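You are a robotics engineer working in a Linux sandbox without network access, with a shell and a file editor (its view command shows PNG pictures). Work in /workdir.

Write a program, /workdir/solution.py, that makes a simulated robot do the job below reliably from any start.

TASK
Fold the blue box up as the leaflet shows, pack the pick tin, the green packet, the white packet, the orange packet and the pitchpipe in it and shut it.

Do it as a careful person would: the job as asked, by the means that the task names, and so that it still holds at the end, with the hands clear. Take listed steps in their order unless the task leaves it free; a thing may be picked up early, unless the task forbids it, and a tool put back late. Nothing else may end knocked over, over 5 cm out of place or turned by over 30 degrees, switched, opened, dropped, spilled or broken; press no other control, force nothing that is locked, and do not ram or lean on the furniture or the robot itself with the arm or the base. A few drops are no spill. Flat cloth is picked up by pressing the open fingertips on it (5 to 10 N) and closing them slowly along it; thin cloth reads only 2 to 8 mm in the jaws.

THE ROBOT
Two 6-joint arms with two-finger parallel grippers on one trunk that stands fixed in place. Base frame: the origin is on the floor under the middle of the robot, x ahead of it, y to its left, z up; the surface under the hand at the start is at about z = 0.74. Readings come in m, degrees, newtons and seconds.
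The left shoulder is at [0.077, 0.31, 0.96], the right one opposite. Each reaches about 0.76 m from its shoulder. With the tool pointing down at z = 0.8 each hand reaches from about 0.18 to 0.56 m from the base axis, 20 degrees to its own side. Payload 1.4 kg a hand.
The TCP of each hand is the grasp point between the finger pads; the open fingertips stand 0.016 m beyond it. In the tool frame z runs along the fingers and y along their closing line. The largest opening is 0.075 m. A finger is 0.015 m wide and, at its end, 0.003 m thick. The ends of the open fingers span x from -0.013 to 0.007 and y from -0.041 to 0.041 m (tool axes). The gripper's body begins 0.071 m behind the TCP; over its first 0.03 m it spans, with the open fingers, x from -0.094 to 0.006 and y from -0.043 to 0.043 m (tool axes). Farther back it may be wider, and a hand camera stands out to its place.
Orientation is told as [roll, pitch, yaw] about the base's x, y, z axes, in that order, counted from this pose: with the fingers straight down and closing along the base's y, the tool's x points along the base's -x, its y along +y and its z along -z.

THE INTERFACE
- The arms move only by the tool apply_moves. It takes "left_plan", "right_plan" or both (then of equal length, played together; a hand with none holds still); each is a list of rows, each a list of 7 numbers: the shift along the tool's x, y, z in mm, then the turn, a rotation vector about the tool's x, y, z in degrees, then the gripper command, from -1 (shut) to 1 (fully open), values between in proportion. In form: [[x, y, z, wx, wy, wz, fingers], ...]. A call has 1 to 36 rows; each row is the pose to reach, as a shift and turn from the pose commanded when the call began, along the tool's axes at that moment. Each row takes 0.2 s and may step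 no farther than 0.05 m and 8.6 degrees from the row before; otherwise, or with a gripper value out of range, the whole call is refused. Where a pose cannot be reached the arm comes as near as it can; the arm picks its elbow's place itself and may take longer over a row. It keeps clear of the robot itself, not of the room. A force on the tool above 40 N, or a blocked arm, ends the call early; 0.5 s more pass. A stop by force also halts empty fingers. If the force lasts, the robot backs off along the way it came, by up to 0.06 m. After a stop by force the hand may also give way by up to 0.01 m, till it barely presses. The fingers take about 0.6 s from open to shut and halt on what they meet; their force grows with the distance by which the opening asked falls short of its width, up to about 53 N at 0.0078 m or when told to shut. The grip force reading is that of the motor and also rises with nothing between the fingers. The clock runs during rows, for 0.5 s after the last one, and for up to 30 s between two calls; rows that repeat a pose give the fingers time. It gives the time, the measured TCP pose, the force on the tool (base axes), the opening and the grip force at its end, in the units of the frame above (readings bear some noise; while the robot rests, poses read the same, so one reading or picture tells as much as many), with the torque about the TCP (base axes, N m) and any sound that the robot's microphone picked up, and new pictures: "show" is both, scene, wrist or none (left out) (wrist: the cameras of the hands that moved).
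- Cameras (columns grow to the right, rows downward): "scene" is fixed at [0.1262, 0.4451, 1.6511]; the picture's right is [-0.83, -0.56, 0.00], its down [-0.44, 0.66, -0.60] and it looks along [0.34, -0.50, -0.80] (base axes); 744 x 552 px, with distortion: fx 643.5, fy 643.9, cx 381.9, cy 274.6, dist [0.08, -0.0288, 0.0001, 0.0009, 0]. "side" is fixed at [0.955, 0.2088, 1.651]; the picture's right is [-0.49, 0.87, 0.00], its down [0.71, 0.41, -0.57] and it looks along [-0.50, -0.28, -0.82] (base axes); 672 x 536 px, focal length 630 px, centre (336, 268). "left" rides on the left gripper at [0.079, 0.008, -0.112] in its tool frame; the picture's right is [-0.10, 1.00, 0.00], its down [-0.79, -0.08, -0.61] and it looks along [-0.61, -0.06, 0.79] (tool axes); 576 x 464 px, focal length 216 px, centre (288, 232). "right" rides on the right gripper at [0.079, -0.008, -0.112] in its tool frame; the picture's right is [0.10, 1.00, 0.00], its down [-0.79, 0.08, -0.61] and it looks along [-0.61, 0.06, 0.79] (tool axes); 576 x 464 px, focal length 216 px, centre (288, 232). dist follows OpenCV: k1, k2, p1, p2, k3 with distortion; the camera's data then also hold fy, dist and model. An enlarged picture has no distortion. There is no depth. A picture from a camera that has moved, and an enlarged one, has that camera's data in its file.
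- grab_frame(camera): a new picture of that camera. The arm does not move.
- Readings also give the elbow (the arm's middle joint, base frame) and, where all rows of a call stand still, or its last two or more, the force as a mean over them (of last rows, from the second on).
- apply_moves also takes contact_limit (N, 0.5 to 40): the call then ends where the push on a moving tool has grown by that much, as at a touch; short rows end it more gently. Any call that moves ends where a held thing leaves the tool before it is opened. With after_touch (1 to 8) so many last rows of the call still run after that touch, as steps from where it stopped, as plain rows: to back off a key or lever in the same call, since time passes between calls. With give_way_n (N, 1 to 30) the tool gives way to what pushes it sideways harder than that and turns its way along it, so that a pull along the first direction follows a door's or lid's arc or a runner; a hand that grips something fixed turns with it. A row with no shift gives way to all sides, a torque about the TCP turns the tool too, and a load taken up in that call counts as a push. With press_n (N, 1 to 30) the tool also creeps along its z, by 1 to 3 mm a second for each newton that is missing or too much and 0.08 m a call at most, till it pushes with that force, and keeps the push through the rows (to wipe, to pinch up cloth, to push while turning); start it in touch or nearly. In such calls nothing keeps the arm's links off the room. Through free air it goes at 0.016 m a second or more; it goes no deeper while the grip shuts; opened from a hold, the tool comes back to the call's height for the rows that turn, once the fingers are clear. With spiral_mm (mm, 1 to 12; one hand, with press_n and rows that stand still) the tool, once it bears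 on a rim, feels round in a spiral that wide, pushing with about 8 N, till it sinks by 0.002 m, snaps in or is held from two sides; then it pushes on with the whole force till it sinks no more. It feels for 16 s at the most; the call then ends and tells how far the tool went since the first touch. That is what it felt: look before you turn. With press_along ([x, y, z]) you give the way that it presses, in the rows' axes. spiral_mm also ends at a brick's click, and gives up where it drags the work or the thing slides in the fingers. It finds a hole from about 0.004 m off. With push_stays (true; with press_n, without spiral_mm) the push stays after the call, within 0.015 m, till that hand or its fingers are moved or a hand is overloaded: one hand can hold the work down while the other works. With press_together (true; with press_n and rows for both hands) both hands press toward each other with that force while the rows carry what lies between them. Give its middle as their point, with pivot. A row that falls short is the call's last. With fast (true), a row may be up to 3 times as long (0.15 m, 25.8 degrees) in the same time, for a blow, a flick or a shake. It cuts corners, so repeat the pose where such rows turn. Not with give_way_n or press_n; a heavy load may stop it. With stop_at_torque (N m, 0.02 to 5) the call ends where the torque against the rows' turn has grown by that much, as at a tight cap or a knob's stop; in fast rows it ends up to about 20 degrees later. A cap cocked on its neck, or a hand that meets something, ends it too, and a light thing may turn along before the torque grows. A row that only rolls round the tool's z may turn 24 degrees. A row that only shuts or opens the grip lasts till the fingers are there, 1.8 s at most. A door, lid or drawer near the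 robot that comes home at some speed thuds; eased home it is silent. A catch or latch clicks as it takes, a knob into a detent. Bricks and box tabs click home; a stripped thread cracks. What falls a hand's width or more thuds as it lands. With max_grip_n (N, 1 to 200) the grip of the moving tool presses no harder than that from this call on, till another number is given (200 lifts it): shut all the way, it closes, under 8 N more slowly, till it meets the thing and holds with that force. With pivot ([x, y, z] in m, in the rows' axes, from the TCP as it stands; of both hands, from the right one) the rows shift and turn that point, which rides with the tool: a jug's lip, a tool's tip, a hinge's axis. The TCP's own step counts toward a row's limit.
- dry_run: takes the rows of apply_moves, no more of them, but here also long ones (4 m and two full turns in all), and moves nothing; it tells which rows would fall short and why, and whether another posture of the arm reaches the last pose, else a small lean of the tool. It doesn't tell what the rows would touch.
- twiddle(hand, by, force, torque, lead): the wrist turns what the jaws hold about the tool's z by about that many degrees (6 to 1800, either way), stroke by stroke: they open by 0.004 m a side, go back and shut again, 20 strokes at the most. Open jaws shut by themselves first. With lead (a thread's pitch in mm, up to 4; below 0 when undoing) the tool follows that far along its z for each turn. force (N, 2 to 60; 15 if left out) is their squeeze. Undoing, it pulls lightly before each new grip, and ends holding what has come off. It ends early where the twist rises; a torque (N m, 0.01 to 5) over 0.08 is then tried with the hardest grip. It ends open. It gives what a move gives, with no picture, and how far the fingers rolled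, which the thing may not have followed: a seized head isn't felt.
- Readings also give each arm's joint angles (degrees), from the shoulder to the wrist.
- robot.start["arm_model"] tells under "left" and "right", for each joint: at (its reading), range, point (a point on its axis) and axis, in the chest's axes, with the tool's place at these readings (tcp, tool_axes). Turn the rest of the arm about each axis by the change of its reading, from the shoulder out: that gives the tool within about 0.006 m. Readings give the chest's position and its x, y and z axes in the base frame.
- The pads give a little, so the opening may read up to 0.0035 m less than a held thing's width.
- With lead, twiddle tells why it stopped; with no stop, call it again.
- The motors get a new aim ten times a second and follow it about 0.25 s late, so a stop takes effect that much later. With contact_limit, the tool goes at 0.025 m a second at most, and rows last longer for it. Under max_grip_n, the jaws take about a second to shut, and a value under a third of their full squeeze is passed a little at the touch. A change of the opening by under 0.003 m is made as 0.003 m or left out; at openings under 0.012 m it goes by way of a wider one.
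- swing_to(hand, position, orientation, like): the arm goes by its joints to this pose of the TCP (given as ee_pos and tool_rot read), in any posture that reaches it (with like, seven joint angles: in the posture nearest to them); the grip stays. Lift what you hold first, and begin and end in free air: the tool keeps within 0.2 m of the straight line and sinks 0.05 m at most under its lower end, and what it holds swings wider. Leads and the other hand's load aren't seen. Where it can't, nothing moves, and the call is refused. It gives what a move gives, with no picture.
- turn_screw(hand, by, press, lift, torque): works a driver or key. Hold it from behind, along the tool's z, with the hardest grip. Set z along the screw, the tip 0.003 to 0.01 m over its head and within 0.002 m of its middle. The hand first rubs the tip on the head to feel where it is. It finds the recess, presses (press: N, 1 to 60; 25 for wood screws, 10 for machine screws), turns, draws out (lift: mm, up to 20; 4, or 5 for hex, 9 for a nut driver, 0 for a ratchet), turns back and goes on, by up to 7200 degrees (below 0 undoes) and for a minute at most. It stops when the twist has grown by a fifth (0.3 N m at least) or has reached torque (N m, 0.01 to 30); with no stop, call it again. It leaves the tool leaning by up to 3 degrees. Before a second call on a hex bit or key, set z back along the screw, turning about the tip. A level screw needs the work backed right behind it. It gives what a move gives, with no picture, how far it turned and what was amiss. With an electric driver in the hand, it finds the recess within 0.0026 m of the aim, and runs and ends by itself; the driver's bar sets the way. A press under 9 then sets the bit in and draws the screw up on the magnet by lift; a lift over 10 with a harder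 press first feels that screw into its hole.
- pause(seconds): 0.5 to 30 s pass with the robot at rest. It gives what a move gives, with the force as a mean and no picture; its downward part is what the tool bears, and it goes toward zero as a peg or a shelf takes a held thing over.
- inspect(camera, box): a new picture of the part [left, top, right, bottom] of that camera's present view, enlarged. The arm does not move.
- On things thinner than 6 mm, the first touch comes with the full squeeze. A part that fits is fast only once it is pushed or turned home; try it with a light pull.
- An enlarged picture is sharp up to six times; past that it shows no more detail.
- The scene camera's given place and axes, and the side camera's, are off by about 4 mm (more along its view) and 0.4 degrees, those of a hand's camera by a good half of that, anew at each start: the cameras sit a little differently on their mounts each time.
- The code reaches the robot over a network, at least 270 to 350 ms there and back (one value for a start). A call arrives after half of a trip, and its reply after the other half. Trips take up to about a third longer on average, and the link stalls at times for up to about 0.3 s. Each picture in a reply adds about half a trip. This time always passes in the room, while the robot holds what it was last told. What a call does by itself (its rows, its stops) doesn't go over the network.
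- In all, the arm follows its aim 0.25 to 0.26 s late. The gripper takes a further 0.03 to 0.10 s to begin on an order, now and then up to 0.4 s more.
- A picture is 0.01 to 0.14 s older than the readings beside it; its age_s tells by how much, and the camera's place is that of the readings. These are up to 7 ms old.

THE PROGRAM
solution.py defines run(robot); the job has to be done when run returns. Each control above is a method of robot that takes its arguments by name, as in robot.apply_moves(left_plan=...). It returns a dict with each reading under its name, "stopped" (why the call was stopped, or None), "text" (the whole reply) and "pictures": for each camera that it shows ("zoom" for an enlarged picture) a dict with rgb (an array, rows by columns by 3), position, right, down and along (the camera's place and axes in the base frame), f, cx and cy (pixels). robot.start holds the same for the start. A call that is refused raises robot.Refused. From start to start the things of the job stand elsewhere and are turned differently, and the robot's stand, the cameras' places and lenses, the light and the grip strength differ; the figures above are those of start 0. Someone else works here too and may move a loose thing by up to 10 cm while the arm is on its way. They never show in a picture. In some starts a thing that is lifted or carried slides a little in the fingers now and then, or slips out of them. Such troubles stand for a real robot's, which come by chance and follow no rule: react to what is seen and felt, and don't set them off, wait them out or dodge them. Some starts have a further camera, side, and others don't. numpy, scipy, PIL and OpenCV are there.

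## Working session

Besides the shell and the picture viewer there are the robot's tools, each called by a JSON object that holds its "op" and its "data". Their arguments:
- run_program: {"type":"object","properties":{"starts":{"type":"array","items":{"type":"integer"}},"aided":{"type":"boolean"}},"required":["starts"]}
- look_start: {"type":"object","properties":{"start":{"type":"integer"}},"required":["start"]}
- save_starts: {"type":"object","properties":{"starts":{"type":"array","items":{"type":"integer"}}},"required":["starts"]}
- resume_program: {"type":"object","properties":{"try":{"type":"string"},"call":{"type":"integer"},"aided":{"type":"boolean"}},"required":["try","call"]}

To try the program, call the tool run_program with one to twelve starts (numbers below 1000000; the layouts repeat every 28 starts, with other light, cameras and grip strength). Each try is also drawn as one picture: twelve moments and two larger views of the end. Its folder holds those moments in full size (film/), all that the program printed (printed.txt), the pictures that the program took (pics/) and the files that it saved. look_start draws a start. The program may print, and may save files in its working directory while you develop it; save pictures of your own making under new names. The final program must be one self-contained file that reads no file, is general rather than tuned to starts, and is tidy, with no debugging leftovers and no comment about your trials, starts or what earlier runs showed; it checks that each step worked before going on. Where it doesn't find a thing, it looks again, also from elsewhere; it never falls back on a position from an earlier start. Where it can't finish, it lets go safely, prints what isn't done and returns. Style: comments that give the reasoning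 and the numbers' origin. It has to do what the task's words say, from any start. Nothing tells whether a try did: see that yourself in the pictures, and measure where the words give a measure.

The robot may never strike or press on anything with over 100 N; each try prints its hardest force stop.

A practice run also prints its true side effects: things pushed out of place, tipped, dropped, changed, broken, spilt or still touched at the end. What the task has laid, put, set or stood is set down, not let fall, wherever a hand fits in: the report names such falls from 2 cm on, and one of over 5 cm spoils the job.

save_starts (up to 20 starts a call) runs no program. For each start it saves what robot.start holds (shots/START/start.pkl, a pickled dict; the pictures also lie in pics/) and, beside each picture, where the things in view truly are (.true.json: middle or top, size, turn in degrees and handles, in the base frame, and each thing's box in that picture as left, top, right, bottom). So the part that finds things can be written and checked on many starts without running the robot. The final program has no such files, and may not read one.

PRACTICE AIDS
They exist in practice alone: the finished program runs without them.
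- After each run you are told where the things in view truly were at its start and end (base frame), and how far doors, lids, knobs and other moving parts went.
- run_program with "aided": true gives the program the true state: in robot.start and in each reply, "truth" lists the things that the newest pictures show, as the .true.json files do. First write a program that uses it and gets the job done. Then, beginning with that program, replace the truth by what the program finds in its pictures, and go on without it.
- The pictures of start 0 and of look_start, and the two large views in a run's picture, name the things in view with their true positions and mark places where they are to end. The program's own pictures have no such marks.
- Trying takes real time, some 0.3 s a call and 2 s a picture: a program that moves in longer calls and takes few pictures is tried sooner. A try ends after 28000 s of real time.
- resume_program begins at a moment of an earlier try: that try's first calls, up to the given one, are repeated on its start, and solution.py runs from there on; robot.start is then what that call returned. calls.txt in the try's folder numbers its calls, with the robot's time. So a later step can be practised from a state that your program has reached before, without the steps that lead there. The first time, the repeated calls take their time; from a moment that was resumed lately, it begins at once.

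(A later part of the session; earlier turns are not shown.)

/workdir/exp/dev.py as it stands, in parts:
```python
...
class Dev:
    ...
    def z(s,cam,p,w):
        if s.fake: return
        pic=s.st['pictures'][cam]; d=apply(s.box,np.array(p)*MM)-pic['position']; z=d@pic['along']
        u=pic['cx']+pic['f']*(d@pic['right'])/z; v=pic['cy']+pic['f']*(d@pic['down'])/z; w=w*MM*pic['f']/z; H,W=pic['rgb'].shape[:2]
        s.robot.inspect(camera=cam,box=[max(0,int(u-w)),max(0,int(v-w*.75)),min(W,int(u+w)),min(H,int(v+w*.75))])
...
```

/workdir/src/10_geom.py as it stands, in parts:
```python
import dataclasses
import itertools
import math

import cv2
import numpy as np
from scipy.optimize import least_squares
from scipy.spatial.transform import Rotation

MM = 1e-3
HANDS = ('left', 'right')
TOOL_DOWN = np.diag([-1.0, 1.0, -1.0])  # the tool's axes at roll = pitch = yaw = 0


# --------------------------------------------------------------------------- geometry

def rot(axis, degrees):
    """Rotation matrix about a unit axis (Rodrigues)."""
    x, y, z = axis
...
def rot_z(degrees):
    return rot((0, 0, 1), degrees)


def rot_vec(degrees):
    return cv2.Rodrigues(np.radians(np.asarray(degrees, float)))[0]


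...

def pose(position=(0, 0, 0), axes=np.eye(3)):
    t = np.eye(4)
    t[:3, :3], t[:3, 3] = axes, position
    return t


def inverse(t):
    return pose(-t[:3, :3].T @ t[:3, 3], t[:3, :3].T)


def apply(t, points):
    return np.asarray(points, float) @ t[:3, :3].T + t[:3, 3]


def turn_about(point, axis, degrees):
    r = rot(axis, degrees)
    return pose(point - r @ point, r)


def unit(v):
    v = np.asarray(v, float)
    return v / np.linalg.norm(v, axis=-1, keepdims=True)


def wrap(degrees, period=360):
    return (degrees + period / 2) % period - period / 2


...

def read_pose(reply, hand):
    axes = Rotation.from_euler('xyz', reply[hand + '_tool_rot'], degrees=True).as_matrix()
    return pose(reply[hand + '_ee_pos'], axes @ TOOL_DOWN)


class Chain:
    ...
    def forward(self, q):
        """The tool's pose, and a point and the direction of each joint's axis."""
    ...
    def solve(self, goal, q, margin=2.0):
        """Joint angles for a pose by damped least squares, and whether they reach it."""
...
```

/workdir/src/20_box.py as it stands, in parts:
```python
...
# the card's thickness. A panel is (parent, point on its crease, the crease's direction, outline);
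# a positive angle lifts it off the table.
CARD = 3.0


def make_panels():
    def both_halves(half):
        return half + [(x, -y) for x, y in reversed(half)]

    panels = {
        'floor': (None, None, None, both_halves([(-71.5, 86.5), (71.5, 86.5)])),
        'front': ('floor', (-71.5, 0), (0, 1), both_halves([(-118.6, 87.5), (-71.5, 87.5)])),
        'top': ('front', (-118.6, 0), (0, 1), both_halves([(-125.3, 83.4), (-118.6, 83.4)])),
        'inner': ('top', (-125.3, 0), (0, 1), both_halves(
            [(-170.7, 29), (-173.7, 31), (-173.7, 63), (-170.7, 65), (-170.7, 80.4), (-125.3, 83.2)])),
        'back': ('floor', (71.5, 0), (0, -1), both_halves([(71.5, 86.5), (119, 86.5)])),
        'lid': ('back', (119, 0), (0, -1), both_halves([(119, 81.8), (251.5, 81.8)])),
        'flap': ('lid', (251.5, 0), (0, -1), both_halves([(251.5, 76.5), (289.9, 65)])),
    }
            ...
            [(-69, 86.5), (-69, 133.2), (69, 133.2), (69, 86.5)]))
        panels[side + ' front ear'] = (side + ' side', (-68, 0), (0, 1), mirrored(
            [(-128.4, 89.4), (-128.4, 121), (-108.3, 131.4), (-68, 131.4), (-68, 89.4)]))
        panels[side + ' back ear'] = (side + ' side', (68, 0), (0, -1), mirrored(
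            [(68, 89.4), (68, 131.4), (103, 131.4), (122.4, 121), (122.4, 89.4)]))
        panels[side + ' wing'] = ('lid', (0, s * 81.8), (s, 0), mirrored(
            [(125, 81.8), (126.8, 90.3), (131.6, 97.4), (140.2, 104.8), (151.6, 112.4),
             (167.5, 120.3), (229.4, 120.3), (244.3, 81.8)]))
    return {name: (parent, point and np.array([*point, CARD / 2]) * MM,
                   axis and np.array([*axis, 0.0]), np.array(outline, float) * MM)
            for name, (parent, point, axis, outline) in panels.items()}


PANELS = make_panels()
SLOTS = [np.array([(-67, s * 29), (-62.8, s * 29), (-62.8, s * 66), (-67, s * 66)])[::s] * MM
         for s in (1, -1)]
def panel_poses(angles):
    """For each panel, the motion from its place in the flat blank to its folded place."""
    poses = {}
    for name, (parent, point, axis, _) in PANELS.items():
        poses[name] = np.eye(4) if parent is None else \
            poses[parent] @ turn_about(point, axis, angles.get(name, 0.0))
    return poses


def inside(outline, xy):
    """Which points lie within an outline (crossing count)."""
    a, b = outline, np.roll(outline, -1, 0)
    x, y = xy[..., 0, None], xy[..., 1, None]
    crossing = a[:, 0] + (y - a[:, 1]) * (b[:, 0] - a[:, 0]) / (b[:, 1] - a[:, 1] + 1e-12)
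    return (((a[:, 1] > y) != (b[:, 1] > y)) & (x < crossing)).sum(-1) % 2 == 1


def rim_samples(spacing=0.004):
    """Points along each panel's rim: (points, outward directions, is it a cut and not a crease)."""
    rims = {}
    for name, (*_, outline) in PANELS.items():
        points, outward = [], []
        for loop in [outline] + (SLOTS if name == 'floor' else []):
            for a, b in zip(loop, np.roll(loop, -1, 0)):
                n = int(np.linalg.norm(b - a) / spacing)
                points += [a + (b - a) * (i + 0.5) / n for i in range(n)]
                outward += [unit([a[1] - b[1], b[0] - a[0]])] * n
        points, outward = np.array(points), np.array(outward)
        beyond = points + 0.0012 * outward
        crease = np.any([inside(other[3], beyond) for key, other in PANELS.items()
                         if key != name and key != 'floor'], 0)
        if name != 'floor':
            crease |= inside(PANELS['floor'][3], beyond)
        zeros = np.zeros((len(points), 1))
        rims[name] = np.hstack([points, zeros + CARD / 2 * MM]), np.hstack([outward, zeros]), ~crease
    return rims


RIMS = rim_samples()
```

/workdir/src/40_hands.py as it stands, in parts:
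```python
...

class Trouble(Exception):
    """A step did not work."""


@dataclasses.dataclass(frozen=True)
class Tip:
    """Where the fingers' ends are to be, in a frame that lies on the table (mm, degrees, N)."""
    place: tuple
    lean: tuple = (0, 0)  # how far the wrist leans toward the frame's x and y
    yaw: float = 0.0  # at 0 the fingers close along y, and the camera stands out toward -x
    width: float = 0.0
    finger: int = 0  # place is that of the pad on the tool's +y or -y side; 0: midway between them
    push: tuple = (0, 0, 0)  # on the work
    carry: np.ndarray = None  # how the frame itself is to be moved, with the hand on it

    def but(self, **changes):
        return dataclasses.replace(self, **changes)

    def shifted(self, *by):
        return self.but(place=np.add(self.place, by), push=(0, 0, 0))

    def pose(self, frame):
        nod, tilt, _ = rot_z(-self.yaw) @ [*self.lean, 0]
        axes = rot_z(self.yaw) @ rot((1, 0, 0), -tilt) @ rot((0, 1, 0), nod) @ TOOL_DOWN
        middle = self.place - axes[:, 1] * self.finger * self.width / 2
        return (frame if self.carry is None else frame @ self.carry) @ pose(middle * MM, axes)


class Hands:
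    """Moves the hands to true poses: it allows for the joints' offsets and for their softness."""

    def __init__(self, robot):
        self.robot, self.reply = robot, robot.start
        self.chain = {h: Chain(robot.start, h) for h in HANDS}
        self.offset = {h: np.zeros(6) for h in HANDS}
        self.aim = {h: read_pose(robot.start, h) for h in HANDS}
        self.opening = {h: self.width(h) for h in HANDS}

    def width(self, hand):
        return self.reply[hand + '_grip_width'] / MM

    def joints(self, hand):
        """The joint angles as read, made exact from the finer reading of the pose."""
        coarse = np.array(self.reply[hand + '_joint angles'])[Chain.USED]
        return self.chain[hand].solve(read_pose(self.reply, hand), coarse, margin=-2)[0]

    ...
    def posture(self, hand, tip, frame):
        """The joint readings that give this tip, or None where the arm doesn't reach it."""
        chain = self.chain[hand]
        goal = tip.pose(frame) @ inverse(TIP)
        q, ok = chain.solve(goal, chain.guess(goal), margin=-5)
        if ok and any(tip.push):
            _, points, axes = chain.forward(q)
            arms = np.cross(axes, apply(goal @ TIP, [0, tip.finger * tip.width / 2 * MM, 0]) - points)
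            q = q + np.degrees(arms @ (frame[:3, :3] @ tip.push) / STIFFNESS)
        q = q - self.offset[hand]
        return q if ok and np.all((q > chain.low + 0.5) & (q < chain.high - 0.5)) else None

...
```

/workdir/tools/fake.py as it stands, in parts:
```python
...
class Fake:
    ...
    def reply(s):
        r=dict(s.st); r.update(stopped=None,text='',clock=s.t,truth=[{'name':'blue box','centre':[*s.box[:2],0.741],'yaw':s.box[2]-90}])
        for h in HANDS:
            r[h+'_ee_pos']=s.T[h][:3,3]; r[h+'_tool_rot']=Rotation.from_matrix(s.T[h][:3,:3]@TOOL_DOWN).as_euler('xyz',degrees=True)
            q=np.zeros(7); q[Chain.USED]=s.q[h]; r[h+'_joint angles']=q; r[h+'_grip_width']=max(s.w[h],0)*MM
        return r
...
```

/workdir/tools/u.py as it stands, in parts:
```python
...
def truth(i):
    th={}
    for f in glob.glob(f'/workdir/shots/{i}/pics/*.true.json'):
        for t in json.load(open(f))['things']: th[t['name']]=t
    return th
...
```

```bash
cd /workdir && mkdir -p old && cp -r src old/src_v1 && cp tools/fake.py old/fake_v1.py
python3 - <<'E'
s=open('src/10_geom.py').read()
s=s.replace("import dataclasses\nimport itertools\n","import dataclasses\nimport functools\nimport itertools\n").replace("from scipy.optimize import least_squares\n","from scipy.spatial.distance import cdist\n")
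s=s.replace("HANDS = ('left', 'right')\n","""TABLE = 0.74  # the height of the table's top
HANDS = ('left', 'right')
SIGN = {'left': 1, 'right': -1}
OTHER = {'left': 'right', 'right': 'left'}
""")
s=s.replace("""

# --------------------------------------------------------------------------- geometry
""",'''

class Trouble(Exception):
    """A step did not work."""


class Slipped(Trouble):
    """What a hand held has left it."""


# --------------------------------------------------------------------------- geometry
''')
s=s.replace('''def inverse(t):''','''def on_table(x, y, yaw=0.0):
    """A frame that lies on the table's top."""
    return pose((x, y, TABLE), rot_z(yaw))


def heading(t):
    return math.degrees(math.atan2(t[1, 0], t[0, 0]))


def inverse(t):''')
s=s.replace('''def read_pose(''','''def rectangle(x0, x1, y0, y1):
    return np.array([(x0, y0, 0), (x1, y0, 0), (x1, y1, 0), (x0, y1, 0)], float)


def distances(blocks, spheres):
    """How far each sphere (x, y, z, radius) is from the nearest block (frame, low, high)."""
    frames, low, high = map(np.array, zip(*blocks))
    local = (spheres[:, :3] - frames[:, None, :3, 3]) @ frames[:, :3, :3]
    beyond = np.maximum(low[:, None] - local, local - high[:, None])
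    signed = np.linalg.norm(np.maximum(beyond, 0), axis=2) + np.minimum(beyond.max(2), 0)
    return signed.min(0) - spheres[:, 3]


def read_pose(''')
s=s.replace("arms = np.cross","arms = np.cross")
open('src/10_geom.py','w').write(s)

s=open('src/20_box.py').read()
s=s.replace("# a positive angle lifts it off the table.","# a positive angle lifts it off the table. The floor's own angle is its tilt about the back crease.")
s=s.replace("'floor': (None, None, None,","'floor': (None, (71.5, 0), (0, 1),")
s=s.replace("""    return {name: (parent, point and np.array([*point, CARD / 2]) * MM,
                   axis and np.array([*axis, 0.0]), np.array(outline, float) * MM)
""","""    return {name: Panel(parent, np.array([*point, CARD / 2]) * MM, np.array([*axis, 0.0]),
                        np.array(outline, float) * MM)
""")
s=s.replace("CARD = 3.0\n","CARD = 3.0\nPanel = collections.namedtuple('Panel', 'parent point axis outline')\n")
s=s.replace("""    poses = {}
    for name, (parent, point, axis, _) in PANELS.items():
        poses[name] = np.eye(4) if parent is None else \\
            poses[parent] @ turn_about(point, axis, angles.get(name, 0.0))
    return poses
""",'''    poses = {}
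    for name, (parent, point, axis, _) in PANELS.items():
        poses[name] = poses.get(parent, np.eye(4)) @ turn_about(point, axis, angles.get(name, 0.0))
    return poses


def carried_by(name):
    """A panel and all those that hang on it."""
    return [name] + [n for child, panel in PANELS.items() if panel.parent == name
                     for n in carried_by(child)]


def on_panel(name, angles, x, y, off):
    """Where the blank's point (x, y) goes, taken `off` out from the panel's outer face (mm)."""
    return apply(panel_poses(angles)[name], np.array([x, y, -off]) * MM) / MM
''')
s=s.replace("inside(other[3], beyond)","inside(other.outline, beyond)").replace("PANELS['floor'][3]","PANELS['floor'].outline")
s+='''

@dataclasses.dataclass(frozen=True)
class Box:
    """Where the box lies and how far each crease is folded."""
    frame: np.ndarray
    angles: dict

    def folded(self, angles):
        return Box(self.frame, {**self.angles, **angles})

    def poses(self):
        return {name: self.frame @ t for name, t in panel_poses(self.angles).items()}

    def outlines(self):
        return [apply(t, np.insert(PANELS[name].outline, 2, CARD / 2 * MM, axis=1))
                for name, t in self.poses().items()]

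    def blocks(self):
        return [(t, [*PANELS[name].outline.min(0), 0], [*PANELS[name].outline.max(0), CARD * MM])
                for name, t in self.poses().items()]


# --------------------------------------------------------------------------- the things to pack

@dataclasses.dataclass(frozen=True)
class Thing:
    """Sizes in mm. Its frame lies under its middle, with x along its longer side."""
    name: str
    colour: str
    size: tuple
    slot: tuple  # its place on the box's floor: x, y and turn
    round: bool = False

    def footprint(self, margin=0.0):
        x, y = self.size[0] / 2 + margin, self.size[1] / 2 + margin
        if self.round:
            return np.array([rot_z(a) @ [x, 0, 0] for a in range(0, 360, 15)]) * MM
        return rectangle(-x, x, -y, y) * MM

    def block(self, frame):
        x, y, z = np.array(self.size) * MM
        return frame, [-x / 2, -y / 2, 0], [x / 2, y / 2, z]


# Two rows that leave 7 mm or more between the things and to where the flap, the wings and the
# ears come to stand, and 17 mm for the fingers. The front row is filled first, because the
# fingers' slanted edges reach back over the other one.
THINGS = [
    Thing('green packet', 'green', (56, 36, 18), (-22, 49, 0)),
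    Thing('white packet', 'white', (62, 26, 17), (-21, 1, 0)),
    Thing('orange packet', 'orange', (48, 38, 20), (-26, -48, 0)),
    Thing('pick tin', 'red', (58, 42, 17), (38, 37, 90)),
    Thing('pitchpipe', 'black', (52, 52, 17), (33, -40, 0), round=True),
]
'''
open('src/20_box.py','w').write(s)
s=open('src/10_geom.py').read()
open('src/10_geom.py','w').write("import collections\n"+s)
E
cat > src/30_vision.py <<'E'


# --------------------------------------------------------------------------- pictures

# Hues as (log(red / green), log(blue / green)), counted from that of the table's wood in the same
# picture, which takes out each camera's cast. They are medians over many pictures.
WOOD = (0.14, -0.29)
HUES = {'wood': (0, 0), 'planks': (0.13, 0.19), 'grey': (-0.125, 0.26), 'blue': (-0.53, 0.65),
        'red': (0.75, 0.17), 'green': (-0.58, -0.19), 'orange': (0.48, -0.57)}


class View:
    """A picture with its camera. `pose` has the picture's right, down and along as its axes."""

    def __init__(self, picture, camera):
        self.camera = camera
        axes = np.array([picture['right'], picture['down'], picture['along']]).T
        self.pose = pose(picture['position'], Rotation.from_matrix(axes).as_matrix())
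        self.seat, self.joints = self.pose, None  # for a hand's camera: on the tool, and the arm's
        self.focal = np.array([picture['f'], picture.get('fy', picture['f'])])
        # The given centre counts from the picture's corner, array indices from a pixel's middle.
        self.centre = np.array([picture['cx'], picture['cy']]) - 0.5
        self.dist = np.array(picture.get('dist', np.zeros(5)), float)

        smooth = cv2.GaussianBlur(np.asarray(picture['rgb'], np.float32), (0, 0), 0.7)
        self.blueness = smooth[..., 2] - smooth[..., 0]
        logs = np.log(smooth + 4)
        hue, light = logs[..., [0, 2]] - logs[..., [1]], logs[..., 1]
        woody = np.all(np.abs(hue - WOOD) < (0.13, 0.14), -1) & (light > 3.5)
        enough = woody.mean() > 0.01
        hue -= np.median(hue[woody], 0) if enough else WOOD
        self.light = light - (np.median(light[woody]) if enough else 4.9)
        self.label = np.argmin([((hue - h) ** 2).sum(-1) for h in np.float32(list(HUES.values()))], 0)
        # The arms are grey, black and white; thin grey lines are only blue and wood blurred.
        square = np.ones((5, 5), np.uint8)
        self.hidden = cv2.dilate(cv2.morphologyEx(self.shows('grey'), cv2.MORPH_OPEN, square), square)

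    def shows(self, *colours):
        """1 where the picture has one of these colours, else 0."""
        found = np.isin(self.label, [i for i, name in enumerate(HUES) if name in colours])
        grey = self.label == list(HUES).index('grey')
        if 'white' in colours:
            found |= grey & (self.light > -0.25)
        if 'black' in colours:
            found |= grey & (self.light < -0.35)
        return found.astype(np.float32)

    def pixels(self, local):
        """Pixels of points given in the camera's own frame."""
        xy = local[..., :2] / np.maximum(local[..., 2:], 1e-3)
        if self.dist.any():
            k1, k2, p1, p2, k3 = self.dist
            x, y = xy[..., 0], xy[..., 1]
            r = np.minimum(x * x + y * y, 1.5)
            s = 1 + r * (k1 + r * (k2 + r * k3))
            xy = np.stack([x * s + 2 * p1 * x * y + p2 * (r + 2 * x * x),
                           y * s + p1 * (r + 2 * y * y) + 2 * p2 * x * y], -1)
        return xy * self.focal + self.centre

    def project(self, points):
        return self.pixels(apply(inverse(self.pose), points))

    def rays(self, pixels):
        """Directions, in the camera's own frame, of the rays through these pixels."""
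        xy = (pixels - self.centre) / self.focal
        ones = np.ones(xy.shape[:-1] + (1,))
        for _ in range(4 if self.dist.any() else 0):
            xy = xy + (pixels - self.pixels(np.concatenate([xy, ones], -1))) / self.focal
        return np.concatenate([xy, ones], -1)

    def shadow(self, points, level):
        """Where these points seem to lie on a level."""
        eye = self.pose[:3, 3]
        return eye + (points - eye) * (eye[2] - level) / np.maximum(eye[2] - points[:, 2:], 0.01)

    def within(self, pixels, margin):
        size = np.array(self.label.shape[::-1])
        return np.all((pixels > margin) & (pixels < size - 1 - margin), -1)


def sample(image, pixels):
    """Interpolated values at an array of pixels (rows x columns x 2); 0 outside the picture."""
    pixels = np.clip(pixels, -1e4, 1e4).astype(np.float32)
    return cv2.remap(image, pixels[..., 0], pixels[..., 1], cv2.INTER_LINEAR)


# --------------------------------------------------------------------------- seen from above

class Plan:
    """A square grid on a level, in which pictures and outlines are compared as seen from above."""

    def __init__(self, middle, half, cell, level=TABLE):
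        self.middle, self.cell, self.half = np.array(middle[:2]), cell, round(half / cell)
        self.level = level

    @functools.cached_property
    def points(self):
        steps = np.arange(-self.half, self.half + 1) * self.cell
        x, y = np.meshgrid(steps + self.middle[0], steps + self.middle[1])
        return np.stack([x, y, np.full_like(x, self.level)], -1)

    def picture(self, view, image):
        return sample(image, view.project(self.points))

    def draw(self, outlines):
        canvas = np.zeros((2 * self.half + 1,) * 2, np.uint8)
        for outline in outlines:
            corners = ((outline[:, :2] - self.middle) / self.cell + self.half) * 16
            cv2.fillPoly(canvas, [np.round(corners).astype(np.int32)], 255, cv2.LINE_AA, 4)
        return canvas.astype(np.float32) / 255

    def stencil(self, within, around=None):
        """Weights that give the mean within some outlines, less that in a band around them."""
        inner = self.draw(within)
        if around is None:
            return inner / inner.sum()
        band = np.maximum(self.draw(around) - inner, 0)
        return inner / inner.sum() - band / band.sum()


def match(views, image, stencil, size, middle, span, cell, yaws, level=TABLE):
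    """The frame, within `span` of `middle`, at which a shape of this size fits the views best.

    Also gives its score in the best view. The scores are cubed before they are summed, so that
    views in which something stands in the way count for little."""
    small, shifts = Plan(middle, size, cell, level), Plan(middle, span, cell, level)
    large = Plan(middle, (small.half + shifts.half) * cell, cell, level)
    maps = [(view, large.picture(view, image(view))) for view in views]
    best = -1.0, 0.0, on_table(*middle[:2])
    for yaw in yaws:
        frame = on_table(*middle[:2], yaw)
        scores = np.array([cv2.matchTemplate(seen, stencil(small, view, frame), cv2.TM_CCORR)
                           for view, seen in maps])
        total = (np.maximum(scores, 0) ** 3).sum(0)
        at = np.unravel_index(total.argmax(), total.shape)
        if total[at] > best[0]:
            best = total[at], scores[:, at[0], at[1]].max(), on_table(*shifts.points[at][:2], yaw)
    return best[2], best[1]


def find_table(views):
    """The frame at the table's front right corner: wood within its two edges, none outside."""
    def stencil(plan, view, frame):
        def bands(near, far):
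            return [apply(frame, rectangle(near, far, near, 0.62)),
                    apply(frame, rectangle(near, 0.48, near, far))]
        return plan.stencil(bands(0, 0.04), bands(-0.04, 0.04))

    def image(view):  # the blank may overhang the edge, so blue tells nothing
        return view.shows('wood') + 0.5 * view.shows('blue')

    frame, _ = match(views, image, stencil, 0.66, (0.45, -0.35), 0.4, 0.01, range(-60, 61, 3))
    yaws = heading(frame) + np.arange(-3, 3.1, 0.5)
    return match(views, image, stencil, 0.66, frame[:3, 3], 0.03, 0.003, yaws)


def find_box(views, box, span, turn):
    """The box, folded as it is, moved to where its outline covers most blue and least else."""
    def stencil(plan, view, frame):
        return plan.stencil([view.shadow(o, TABLE) for o in Box(frame, box.angles).outlines()])

    def image(view):  # an arm may hide part of it, so grey tells nothing
        return 2 * view.shows('blue') + view.shows('grey') - 1

    yaws = heading(box.frame) + np.arange(-turn, turn + 0.1, 3)
    frame, _ = match(views, image, stencil, 0.33, box.frame[:3, 3], span, 0.006, yaws)
    yaws = heading(frame) + np.arange(-3, 3.1, 1)
    frame, score = match(views, image, stencil, 0.33, frame[:3, 3], 0.015, 0.003, yaws)
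    return Box(frame, box.angles), score


def fit_thing(views, thing, middle, span, cell, yaws, base=TABLE):
    """The frame at which a thing's outline parts its colour and its print from what is around."""
    level = base + thing.size[2] / 2 * MM

    def stencil(plan, view, frame):
        def outline(margin):
            foot = apply(frame, thing.footprint(margin))[:, :2]
            corners = np.vstack([np.insert(foot, 2, z, axis=1) for z in (base, 2 * level - base)])
            return [cv2.convexHull(np.float32(view.shadow(corners, level)[:, :2]))[:, 0]]
        return plan.stencil(outline(0), outline(6))

    return match(views, lambda view: view.shows(thing.colour, 'grey'), stencil, 0.06, middle,
                 span, cell, [0] if thing.round else yaws, level)


def find_thing(views, thing, middle, span, allowed):
    """A thing's frame, or None. `allowed` tells for an array of points whether it may be there."""
    plan = Plan(middle, span, 0.004, TABLE + 0.012)
    spot = Plan(middle, 0.055, 0.004)
    ring = np.linalg.norm(spot.points[..., :2] - spot.middle, axis=-1)
    core, around = ring < 0.015, (ring > 0.038) & (ring < 0.052)
    weights = np.float32(core / core.sum() - around / around.sum())
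    scores = np.array([cv2.filter2D(plan.picture(view, view.shows(thing.colour)), -1, weights)
                       for view in views])
    total = (np.maximum(scores - 0.15, 0) ** 2).sum(0) * allowed(plan.points)
    found = []
    for _ in range(3):
        at = np.unravel_index(total.argmax(), total.shape)
        if total[at] < 0.05:
            break
        best = np.argsort(-scores[:, at[0], at[1]])[:4]
        frame, score = fit_thing([views[i] for i in best], thing, plan.points[at], 0.02, 0.002,
                                 range(0, 180, 6))
        if score > 0.55:  # a thing in full view scores 0.8 to 0.95, a corner of an arm under 0.5
            found.append((score ** 3 * total[at], frame))
        total[np.linalg.norm(plan.points - plan.points[at], axis=-1) < 0.04] = 0
    return max(found, key=lambda pair: pair[0])[1] if found else None


# --------------------------------------------------------------------------- the box's rims

def first_hit(to_camera, rays):
    """The index of the panel whose face each ray meets first (-1: none)."""
    depth, index = np.full(len(rays), np.inf), np.full(len(rays), -1)
    for i, (name, t) in enumerate(to_camera.items()):
        eye, d, outline = inverse(t)[:3, 3], rays @ t[:3, :3], PANELS[name].outline
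        along = ((CARD * MM if eye[2] > 0 else 0.0) - eye[2]) / (d[:, 2] + 1e-12)
        xy = eye[:2] + along[:, None] * d[:, :2]
        hit = (along > 0) & (along < depth) & np.all((xy > outline.min(0)) & (xy < outline.max(0)), 1)
        if hit.any():
            hit[hit] = inside(outline, xy[hit])
        if name == 'floor':
            hit &= ~(inside(SLOTS[0], xy) | inside(SLOTS[1], xy))
        depth[hit], index[hit] = along[hit], i
    return index


def visible_rims(view, poses, only):
    """The points of some panels' rims at which the picture should turn from blue to something else.

    Gives each one's panel, its place in the camera's frame, its pixel and the outward direction."""
    to_camera = {name: inverse(view.pose) @ t for name, t in poses.items()}
    parts = []
    for name in only:
        t, (rim, outward, cut) = to_camera[name], RIMS[name]
        up = np.array([0, 0, math.copysign(CARD / 2 * MM, inverse(t)[2, 3])])
        local = apply(t, rim + up)
        at = view.pixels(local)
        tangent = outward[:, [1, 0, 2]] * [1, -1, 0]
        normal = unit((view.pixels(apply(t, rim + up + MM * tangent)) - at)[:, ::-1] * [1, -1] + 1e-9)
        out = ((view.pixels(apply(t, rim + up + MM * outward)) - at) * normal).sum(1)
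        normal *= np.sign(out)[:, None]
        # A cut edge is brown: where it is 2 px wide it shows even in front of another panel.
        brown = cut & (((view.pixels(apply(t, rim - up)) - at) * normal).sum(1) > 2)
        keep = view.within(at, 4) & (local[:, 2] > 0.03) & (np.abs(out) > 0.12)
        index = np.full(len(rim), list(PANELS).index(name))
        parts.append([part[keep] for part in (index, local, at, normal, brown)])
    index, local, at, normal, brown = map(np.concatenate, zip(*parts))
    rays = view.rays(np.vstack([at + step * normal for step in (-1.2, 2, 4)]))
    own, near, far = first_hit(to_camera, rays).reshape(3, -1)
    keep = (own == index) & (brown | ((near < 0) & (far < 0)))
    return index[keep], local[keep], at[keep], normal[keep]


def find_rims(view, pixels, normals, reach):
    """How far along each normal the blue ends (px), whether it does so within reach, and whether
    the place is in view at all."""
    if not len(pixels):
        return np.zeros(0), np.zeros(0, bool), np.zeros(0, bool)
    steps = np.arange(-reach - 2.5, reach + 2.51, 0.5)
    line = pixels[:, None] + steps[None, :, None] * normals[:, None]
    blue, hidden = sample(view.blueness, line), sample(view.hidden, line)
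    offsets, before = steps[4:-4], blue[:, :-8]
    fall = blue[:, 2:-6] - blue[:, 6:-2]
    clear = hidden[:, 4:-4] + hidden[:, 8:] < 0.1
    good = (before > 15) & (fall > 0.35 * before) & clear
    good[:, 1:-1] &= (fall[:, 1:-1] >= fall[:, :-2]) & (fall[:, 1:-1] >= fall[:, 2:])
    good[:, [0, -1]] = False
    best = np.argmin(np.where(good, np.abs(offsets), 1e9), 1).clip(1, len(offsets) - 2)
    rows = np.arange(len(pixels))
    a, b, c = (fall[rows, best + k] for k in (-1, 0, 1))
    peak = np.clip(0.25 * (a - c) / np.minimum(a - 2 * b + c, -1e-6), -0.25, 0.25)
    return offsets[best] + peak, good[rows, best], clear[:, len(offsets) // 2]


def agreement(views, box, only=tuple(PANELS)):
    """How many points of these panels' rims are in view, and how many of those are where told."""
    poses, in_view, met = box.poses(), 0, 0
    for view in views:
        _, _, pixels, normals = visible_rims(view, poses, only)
        _, found, clear = find_rims(view, pixels, normals, 1.5 if view.joints is None else 3)
        in_view, met = in_view + (found | clear).sum(), met + found.sum()
    return in_view, met


class Eyes:
    """Takes pictures, and fits the box to them, and with it the errors of cameras and joints."""

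    def __init__(self, robot, hands):
        self.robot, self.hands = robot, hands
        self.fixed = [name for name in ('side', 'scene') if name in robot.start['pictures']]
        self.mount = {name: np.zeros(6) for name in (*self.fixed, *HANDS)}  # mm and degrees

    def view(self, camera):
        self.hands.reply = reply = self.robot.grab_frame(camera=camera)
        view = View(reply['pictures'][camera], camera)
        if camera in HANDS:
            view.seat = inverse(read_pose(reply, camera)) @ view.pose
            view.joints = self.hands.joints(camera)
        self.place(view)
        return view

    def place(self, view, mount=0.0, offset=0.0):
        """Give a view its true pose. Returns its arm's joint axes as (points, directions)."""
        mount = self.mount[view.camera] + mount
        view.pose = view.seat @ pose(mount[:3] * MM, rot_vec(mount[3:]))
        if view.joints is None:
            return None
        q = view.joints + self.hands.offset[view.camera] + offset
        tool, *axes = self.hands.chain[view.camera].forward(q)
        view.pose = tool @ view.pose
        return axes

    def fit(self, views, box, play, reaches, learn=False):
        """The box that fits the rims best, by least squares with each unknown's spread as a prior.

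        The unknowns, in mm and degrees: the box's place, its creases (`play` gives their spreads),
        a small error of each view's own and, to `learn` them, the cameras' mounts and the joints'
        offsets. The rims are sought anew for each of the `reaches` (mm)."""
        spread = {'box': [30, 30, 10], 'creases': [play.get(name, 1e-3) for name in PANELS]}
        for i, view in enumerate(views):
            on_hand = view.joints is not None
            spread[i] = np.repeat((0.8, 0.25) if on_hand else (0.4, 0.03), 3)
            if learn:
                spread[view.camera] = np.repeat((2.5, 0.25) if on_hand else (5, 0.5), 3)
                if on_hand:
                    spread[view.camera, 'joints'] = np.full(6, 2.5)
        ends = np.cumsum([0] + [len(s) for s in spread.values()])
        column = {key: slice(a, b) for key, a, b in zip(spread, ends, ends[1:])}
        prior, x = 1 / np.concatenate(list(spread.values())) ** 2, np.zeros(ends[-1])
        hangs = np.array([[n in carried_by(crease) for crease in PANELS] for n in PANELS])

        def value(key):
            return x[column[key]] if key in column else 0.0

        def moved():
            dx, dy, turn = value('box')
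            angles = {n: box.angles.get(n, 0.0) + d for n, d in zip(PANELS, value('creases'))}
            return Box(box.frame @ pose((dx * MM, dy * MM, 0), rot_z(turn)), angles)

        for reach in reaches:
            now, rows, misses, scales = moved(), [], [], []
            poses = now.poses()
            creases = ([apply(t, PANELS[n].point) for n, t in poses.items()],
                       [t[:3, :3] @ PANELS[n].axis for n, t in poses.items()])
            for i, view in enumerate(views):
                arm = self.place(view, value(i) + value(view.camera), value((view.camera, 'joints')))
                index, local, pixels, normals = visible_rims(view, poses, PANELS)
                if len(index) < 10:
                    continue
                span = max(2, round(reach * MM * view.focal[0] / np.median(local[:, 2])))
                miss, found, _ = find_rims(view, pixels, normals, span)
                # How far a rim's image moves along its normal for each m that its point moves.
                across = normals * view.focal / local[:, 2:]
                pull = np.c_[across, -(across * local[:, :2]).sum(1) / local[:, 2]] @ view.pose[:3, :3].T
                moment = np.cross(apply(view.pose, local), pull)

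                def by_turns(points, axes):
                    return np.radians(moment @ np.transpose(axes) + pull @ np.cross(points, axes).T)

                def by_motion(t):
                    return np.c_[pull @ t[:3, :3] * MM, by_turns([t[:3, 3]] * 3, t[:3, :3].T)]

                jac = np.zeros((len(index), len(x)))
                jac[:, column['box']] = by_motion(now.frame)[:, [0, 1, 5]]
                jac[:, column['creases']] = by_turns(*creases) * hangs[index]
                jac[:, column[i]] = -by_motion(view.pose)
                if learn:
                    jac[:, column[view.camera]] = jac[:, column[i]]
                    if arm:
                        jac[:, column[view.camera, 'joints']] = -by_turns(*arm)
                rows.append(jac[found])
                misses.append(miss[found])
                scales.append(np.full(found.sum(), 0.3 + span / 4))
            if not rows:
                break
            jac, miss, scale = map(np.concatenate, (rows, misses, scales))
            step = np.zeros(len(x))
            for _ in range(4):
                # Neighbouring points share their errors, so each counts as if 2 px were its noise.
                weight = 0.25 / (1 + ((miss - jac @ step) / scale) ** 2)
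                step = np.linalg.solve((jac.T * weight) @ jac + np.diag(prior),
                                       jac.T @ (weight * miss) - prior * x)
            x += step
        for camera in self.mount:
            self.mount[camera] = self.mount[camera] + value(camera)
        for hand in HANDS:
            self.hands.offset[hand] = self.hands.offset[hand] + value((hand, 'joints'))
        for i, view in enumerate(views):
            self.place(view, value(i))
        return moved()

    def track(self, views, box, ranges):
        """The box after small moves, and with the creases in `ranges` anywhere within those."""
        play = {name: 4 for name in PANELS if abs(box.angles.get(name, 0)) > 3}
        box = self.fit(views, box, play, (10, 5))
        for name, (low, high) in ranges.items():
            def merit(angle):
                in_view, met = agreement(views, box.folded({name: angle}), carried_by(name))
                return met - 0.3 * in_view - 0.1 * abs(angle - box.angles.get(name, 0))

            # Steps that move the panel's far end by about 3 mm.
            far = max(np.abs((PANELS[n].outline - PANELS[name].point[:2])
                             @ PANELS[name].axis[[1, 0]]).max() for n in carried_by(name))
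            box = box.folded({name: max(np.arange(low, high + 0.1, max(1.5, 0.17 / far)), key=merit)})
            play[name] = 8
        return self.fit(views, box, play, (5, 3, 2))
E
cat > /tmp/t1.py <<'E'
import sys,time; sys.path.insert(0,'/workdir/tools')
from u import *
exec(''.join(open(f'/workdir/src/{f}.py').read() for f in('10_geom','20_box','30_vision')))
np.set_printoptions(precision=1,suppress=True,linewidth=200)
for cams in (('scene',),('scene','side')):
  print(cams)
  for i in range(28):
    st=pickle.load(open(f'/workdir/shots/{i}/start.pkl','rb')); t=truth(i); t0=time.time()
    V=[View(st['pictures'][c],c) for c in cams]
    F,sc=find_table(V); br=t.get('hand brush'); t1=time.time()
    b,s2=find_box(V,Box(on_table(.45,-.05),{}),.3,180); e=apply(inverse(b.frame),t['blue box']['centre'])*1000; t2=time.time()
    out=''
    for th in THINGS:
        f=find_thing(V,th,(.48,-.1),.42,lambda P:(lambda q:(q[...,0]>0)&(q[...,0]<.56)&(q[...,1]>0)&(q[...,1]<.71))(apply(inverse(F),P)))
        if th.name not in t: out+=' ?'; continue
        out+=' --' if f is None else f" {np.linalg.norm(f[:2,3]-t[th.name]['centre'][:2])*1000:.0f}/{0 if th.round else wrap(heading(f)-t[th.name]['yaw'],180):.0f}"
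    print(i,(F[:2,3]*1000).round(),round(heading(F),1),f'{sc:.2f}',br and (apply(inverse(F),br['centre'])[:2]*1000).round(),'| box',e[:2].round(),round(wrap(heading(b.frame)-t['blue box']['yaw']-90)),f'{s2:.2f}',out,f'| {t1-t0:.1f} {t2-t1:.1f} {time.time()-t2:.1f}')
E
python3 /tmp/t1.py
```

```text
('scene',)
0 [ 236. -426.] 1.0 0.67 [183. 808.] | box [ 0. -7.] 1 0.91  7/-1 5/0 -- 9/5 10/0 | 0.2 0.2 0.2
1 [ 174. -500.] 0.0 0.74 [181. 835.] | box [13. 10.] 0 0.98  11/1 12/2 18/2 14/5 22/0 | 0.1 0.2 0.2
2 [ 297. -483.] 0.5 0.61 [165. 817.] | box [-1. -3.] 0 0.94  4/0 5/-3 5/-76 7/-1 5/0 | 0.1 0.2 0.2
3 [ 287. -452.] 1.0 0.55 [183. 834.] | box [-5.  9.] 0 0.93  9/2 7/3 10/-4 125/23 16/0 | 0.1 0.2 0.1
4 [ 253. -449.] 0.5 0.67 [159. 833.] | box [-12.  10.] 0 0.92  12/0 15/0 18/2 79/43 -- | 0.1 0.2 0.2
5 [ 234. -423.] 0.0 0.76 [171. 808.] | box [ 1. -7.] 0 0.94  6/3 7/1 14/-11 8/-2 3/0 | 0.1 0.2 0.2
6 [ 237. -443.] 0.0 0.78 [168. 828.] | box [-4.  6.] 0 0.88  2/3 4/-3 -- 94/77 -- | 0.1 0.2 0.2
7 [ 247. -526.] 0.5 0.75 [165. 810.] | box [-2. -4.] 0 0.92  2/-2 1/-4 12/2 -- -- | 0.1 0.2 0.2
8 [ 240. -549.] 0.0 0.88 [165. 834.] | box [ 1. 10.] 0 0.97  7/-4 -- 11/-3 6/6 -- | 0.1 0.2 0.2
9 [ 184. -486.] 0.5 0.88 [178. 819.] | box [7. 2.] 0 0.96  8/-9 8/3 6/0 5/5 -- | 0.1 0.2 0.2
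10 [ 240. -439.] 0.5 0.88 None | box [0. 4.] 0 0.94  4/6 8/2 3/6 4/-5 4/0 | 0.1 0.2 0.2
11 [ 243. -500.] 4.0 0.56 [220. 822.] | box [-7. -3.] 0 0.92  -- 7/-4 -- 6/4 6/0 | 0.1 0.2 0.2
12 [ 229. -452.] 4.0 0.63 [234. 823.] | box [ 7. -1.] -1 0.94  -- 11/-3 9/5 -- 7/0 | 0.1 0.2 0.1
13 [ 247. -536.] 0.5 0.86 [165. 820.] | box [-3. -1.] 0 0.96  13/-64 3/0 6/2 4/1 7/0 | 0.1 0.2 0.2
14 [ 187. -480.] 0.0 0.65 [168. 815.] | box [ 1. -2.] 0 0.88  4/-12 1/-2 -- 3/-7 -- | 0.1 0.2 0.1
15 [ 260. -466.] 0.0 0.76 [145. 801.] | box [-14. -13.] 1 0.89  -- 15/-1 21/2 94/-3 -- | 0.1 0.2 0.2
16 [ 227. -433.] 0.0 0.65 [178. 818.] | box [6. 1.] 0 0.95  4/-1 6/3 -- 4/-12 8/0 | 0.1 0.2 0.2
17 [ 194. -423.] 0.0 0.63 [161. 808.] | box [-1. -4.] 1 0.83  4/-1 2/0 7/-1 137/42 5/0 | 0.1 0.2 0.2
18 [ 257. -436.] 0.0 0.81 [148. 821.] | box [-14.  -6.] 0 0.94  14/0 15/-2 16/-3 14/1 15/0 | 0.1 0.2 0.2
19 [ 233. -440.] 0.5 0.72 [179. 823.] | box [ 5. -0.] 1 0.93  7/1 4/4 4/4 6/6 -- | 0.1 0.2 0.2
20 [ 547. -140.] 44.5 0.69 [160. 822.] | box [-2.  4.] 0 0.92  -- -- 6/0 -- 4/0 | 0.1 0.2 0.1
21 [ 254. -416.] -0.5 0.64 [144. 802.] | box [ -5. -10.] 0 0.89  11/-1 9/3 17/0 -- -- | 0.1 0.2 0.1
22 [ 237. -427.] 0.0 0.74 [168. 812.] | box [ 1. -4.] 0 0.95  4/-4 4/-2 7/-7 4/3 -- | 0.1 0.2 0.2
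23 [ 287. -430.] 0.0 0.68 [168. 815.] | box [5. 1.] 0 0.92  4/-8 6/2 6/-1 7/8 4/0 | 0.1 0.2 0.2
24 [ 203. -439.] 1.0 0.61 [216. 820.] | box [1. 4.] 0 0.93  7/0 5/0 5/0 -- -- | 0.1 0.2 0.2
25 [ 234. -483.] 0.0 0.66 [171. 818.] | box [ 7. -2.] 0 0.96  4/-1 -- 6/4 -- 6/0 | 0.1 0.2 0.1
26 [ 296. -479.] 1.0 0.75 [173. 811.] | box [ 2. -6.] 0 0.95  6/-4 7/1 10/3 125/15 10/0 | 0.1 0.2 0.2
27 [ 190. -530.] 0.0 0.82 [165. 815.] | box [-6. -2.] 0 0.94  5/4 545/-53 5/-2 9/-1 5/0 | 0.1 0.2 0.1
('scene', 'side')
0 [ 237. -439.] 0.5 0.90 [175. 823.] | box [ 1. -1.] 0 0.93  4/5 4/0 5/-1 4/-1 1/0 | 0.3 0.5 0.3
1 [ 174. -500.] 0.0 0.74 [181. 835.] | box [9. 7.] 0 0.96  11/1 12/2 17/2 14/5 18/0 | 0.3 0.4 0.3
2 [ 284. -483.] 0.0 0.80 [171. 818.] | box [ 2. -1.] -1 0.93  3/0 5/3 4/-4 3/-1 3/0 | 0.3 0.5 0.4
3 [ 584. -439.] 1.0 0.52 [-115.  826.] | box [-4.  6.] 0 0.93  -- 7/3 -- -- 6/0 | 0.3 0.4 0.2
4 [ 250. -446.] 0.5 0.65 [162. 830.] | box [-8.  8.] 1 0.91  1/0 16/6 2/2 76/49 13/0 | 0.3 0.5 0.4
5 [ 247. -426.] 0.0 0.90 [158. 811.] | box [-2. -7.] 0 0.94  5/-3 5/1 8/1 8/-2 4/0 | 0.3 0.5 0.3
6 [ 240. -449.] 0.5 0.77 [172. 833.] | box [-3. 10.] 0 0.93  4/3 4/-3 15/0 94/77 -- | 0.3 0.5 0.3
7 [ 250. -526.] 0.5 0.74 [162. 810.] | box [-1. -1.] 0 0.92  2/-2 2/-4 6/-4 264/72 -- | 0.3 0.5 0.4
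8 [ 240. -546.] 0.0 0.88 [165. 831.] | box [-0.  7.] 0 0.96  4/2 1/-1 5/-9 4/0 7/0 | 0.3 0.5 0.3
9 [ 184. -486.] 0.5 0.88 [178. 819.] | box [7. 2.] 0 0.96  6/-3 6/-3 11/0 5/5 -- | 0.3 0.5 0.3
10 [ 240. -439.] 0.0 0.88 None | box [0. 1.] 0 0.93  4/6 3/2 3/6 4/-5 2/0 | 0.3 0.5 0.3
11 [ 237. -483.] 0.0 0.85 [168. 818.] | box [-4. -1.] 0 0.94  2/-4 4/-4 2/2 5/4 4/0 | 0.3 0.5 0.3
12 [ 240. -433.] 0.0 0.81 [165. 818.] | box [ 4. -1.] -1 0.94  2/2 9/-3 5/5 6/-5 6/0 | 0.3 0.4 0.3
13 [ 240. -536.] 0.0 0.83 [165. 821.] | box [-4.  2.] 0 0.96  2/2 3/0 4/-4 4/1 4/0 | 0.3 0.4 0.3
14 [ 190. -476.] 0.0 0.74 [165. 811.] | box [ 1. -5.] 0 0.91  3/0 3/-2 6/-1 4/-1 1/0 | 0.3 0.4 0.3
15 [ 260. -466.] 0.0 0.76 [145. 801.] | box [-14. -13.] 1 0.89  -- 15/-1 21/2 155/-9 18/0 | 0.3 0.5 0.3
16 [ 247. -436.] 0.5 0.79 [165. 820.] | box [3. 0.] 0 0.94  4/-1 4/-3 6/-4 88/-24 9/0 | 0.3 0.5 0.3
17 [ 197. -426.] 0.0 0.76 [158. 811.] | box [-3. -1.] 1 0.84  4/-1 2/0 5/-1 137/42 5/0 | 0.3 0.5 0.3
18 [ 257. -436.] 0.5 0.81 [155. 820.] | box [-13.  -2.] 1 0.92  14/0 14/-2 9/3 6/1 15/0 | 0.3 0.5 0.3
19 [ 230. -440.] 0.0 0.75 [175. 825.] | box [ 4. -3.] 0 0.95  7/1 4/-2 5/4 6/6 5/0 | 0.3 0.5 0.4
20 [ 550. -143.] 44.5 0.79 [160. 826.] | box [2. 1.] 1 0.92  -- -- 4/0 -- 3/0 | 0.3 0.5 0.2
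21 [ 247. -453.] 0.5 0.74 [165. 837.] | box [-6. -7.] -1 0.88  9/-1 7/3 16/0 -- -- | 0.3 0.5 0.4
22 [ 237. -430.] 0.0 0.74 [168. 815.] | box [ 2. -1.] 0 0.94  3/2 4/-2 7/-7 2/9 -- | 0.3 0.5 0.4
23 [ 287. -430.] 0.0 0.68 [168. 815.] | box [ 2. -0.] 0 0.92  3/4 3/2 4/-1 2/-4 3/0 | 0.3 0.5 0.3
24 [ 237. -440.] 0.5 0.70 [175. 824.] | box [5. 6.] 0 0.94  7/0 5/0 6/0 5/1 6/0 | 0.3 0.5 0.3
25 [ 247. -479.] 0.0 0.79 [158. 814.] | box [ 4. -1.] 0 0.95  8/-1 9/-4 6/4 203/-26 4/0 | 0.3 0.5 0.3
26 [ 296. -482.] 1.0 0.74 [173. 814.] | box [ 0. -0.] 0 0.92  2/2 5/1 6/3 125/15 6/0 | 0.3 0.5 0.3
27 [ 190. -530.] 0.0 0.82 [165. 815.] | box [ 1. -3.] 0 0.93  2/-2 7/1 4/-2 7/-7 6/0 | 0.3 0.5 0.3
```

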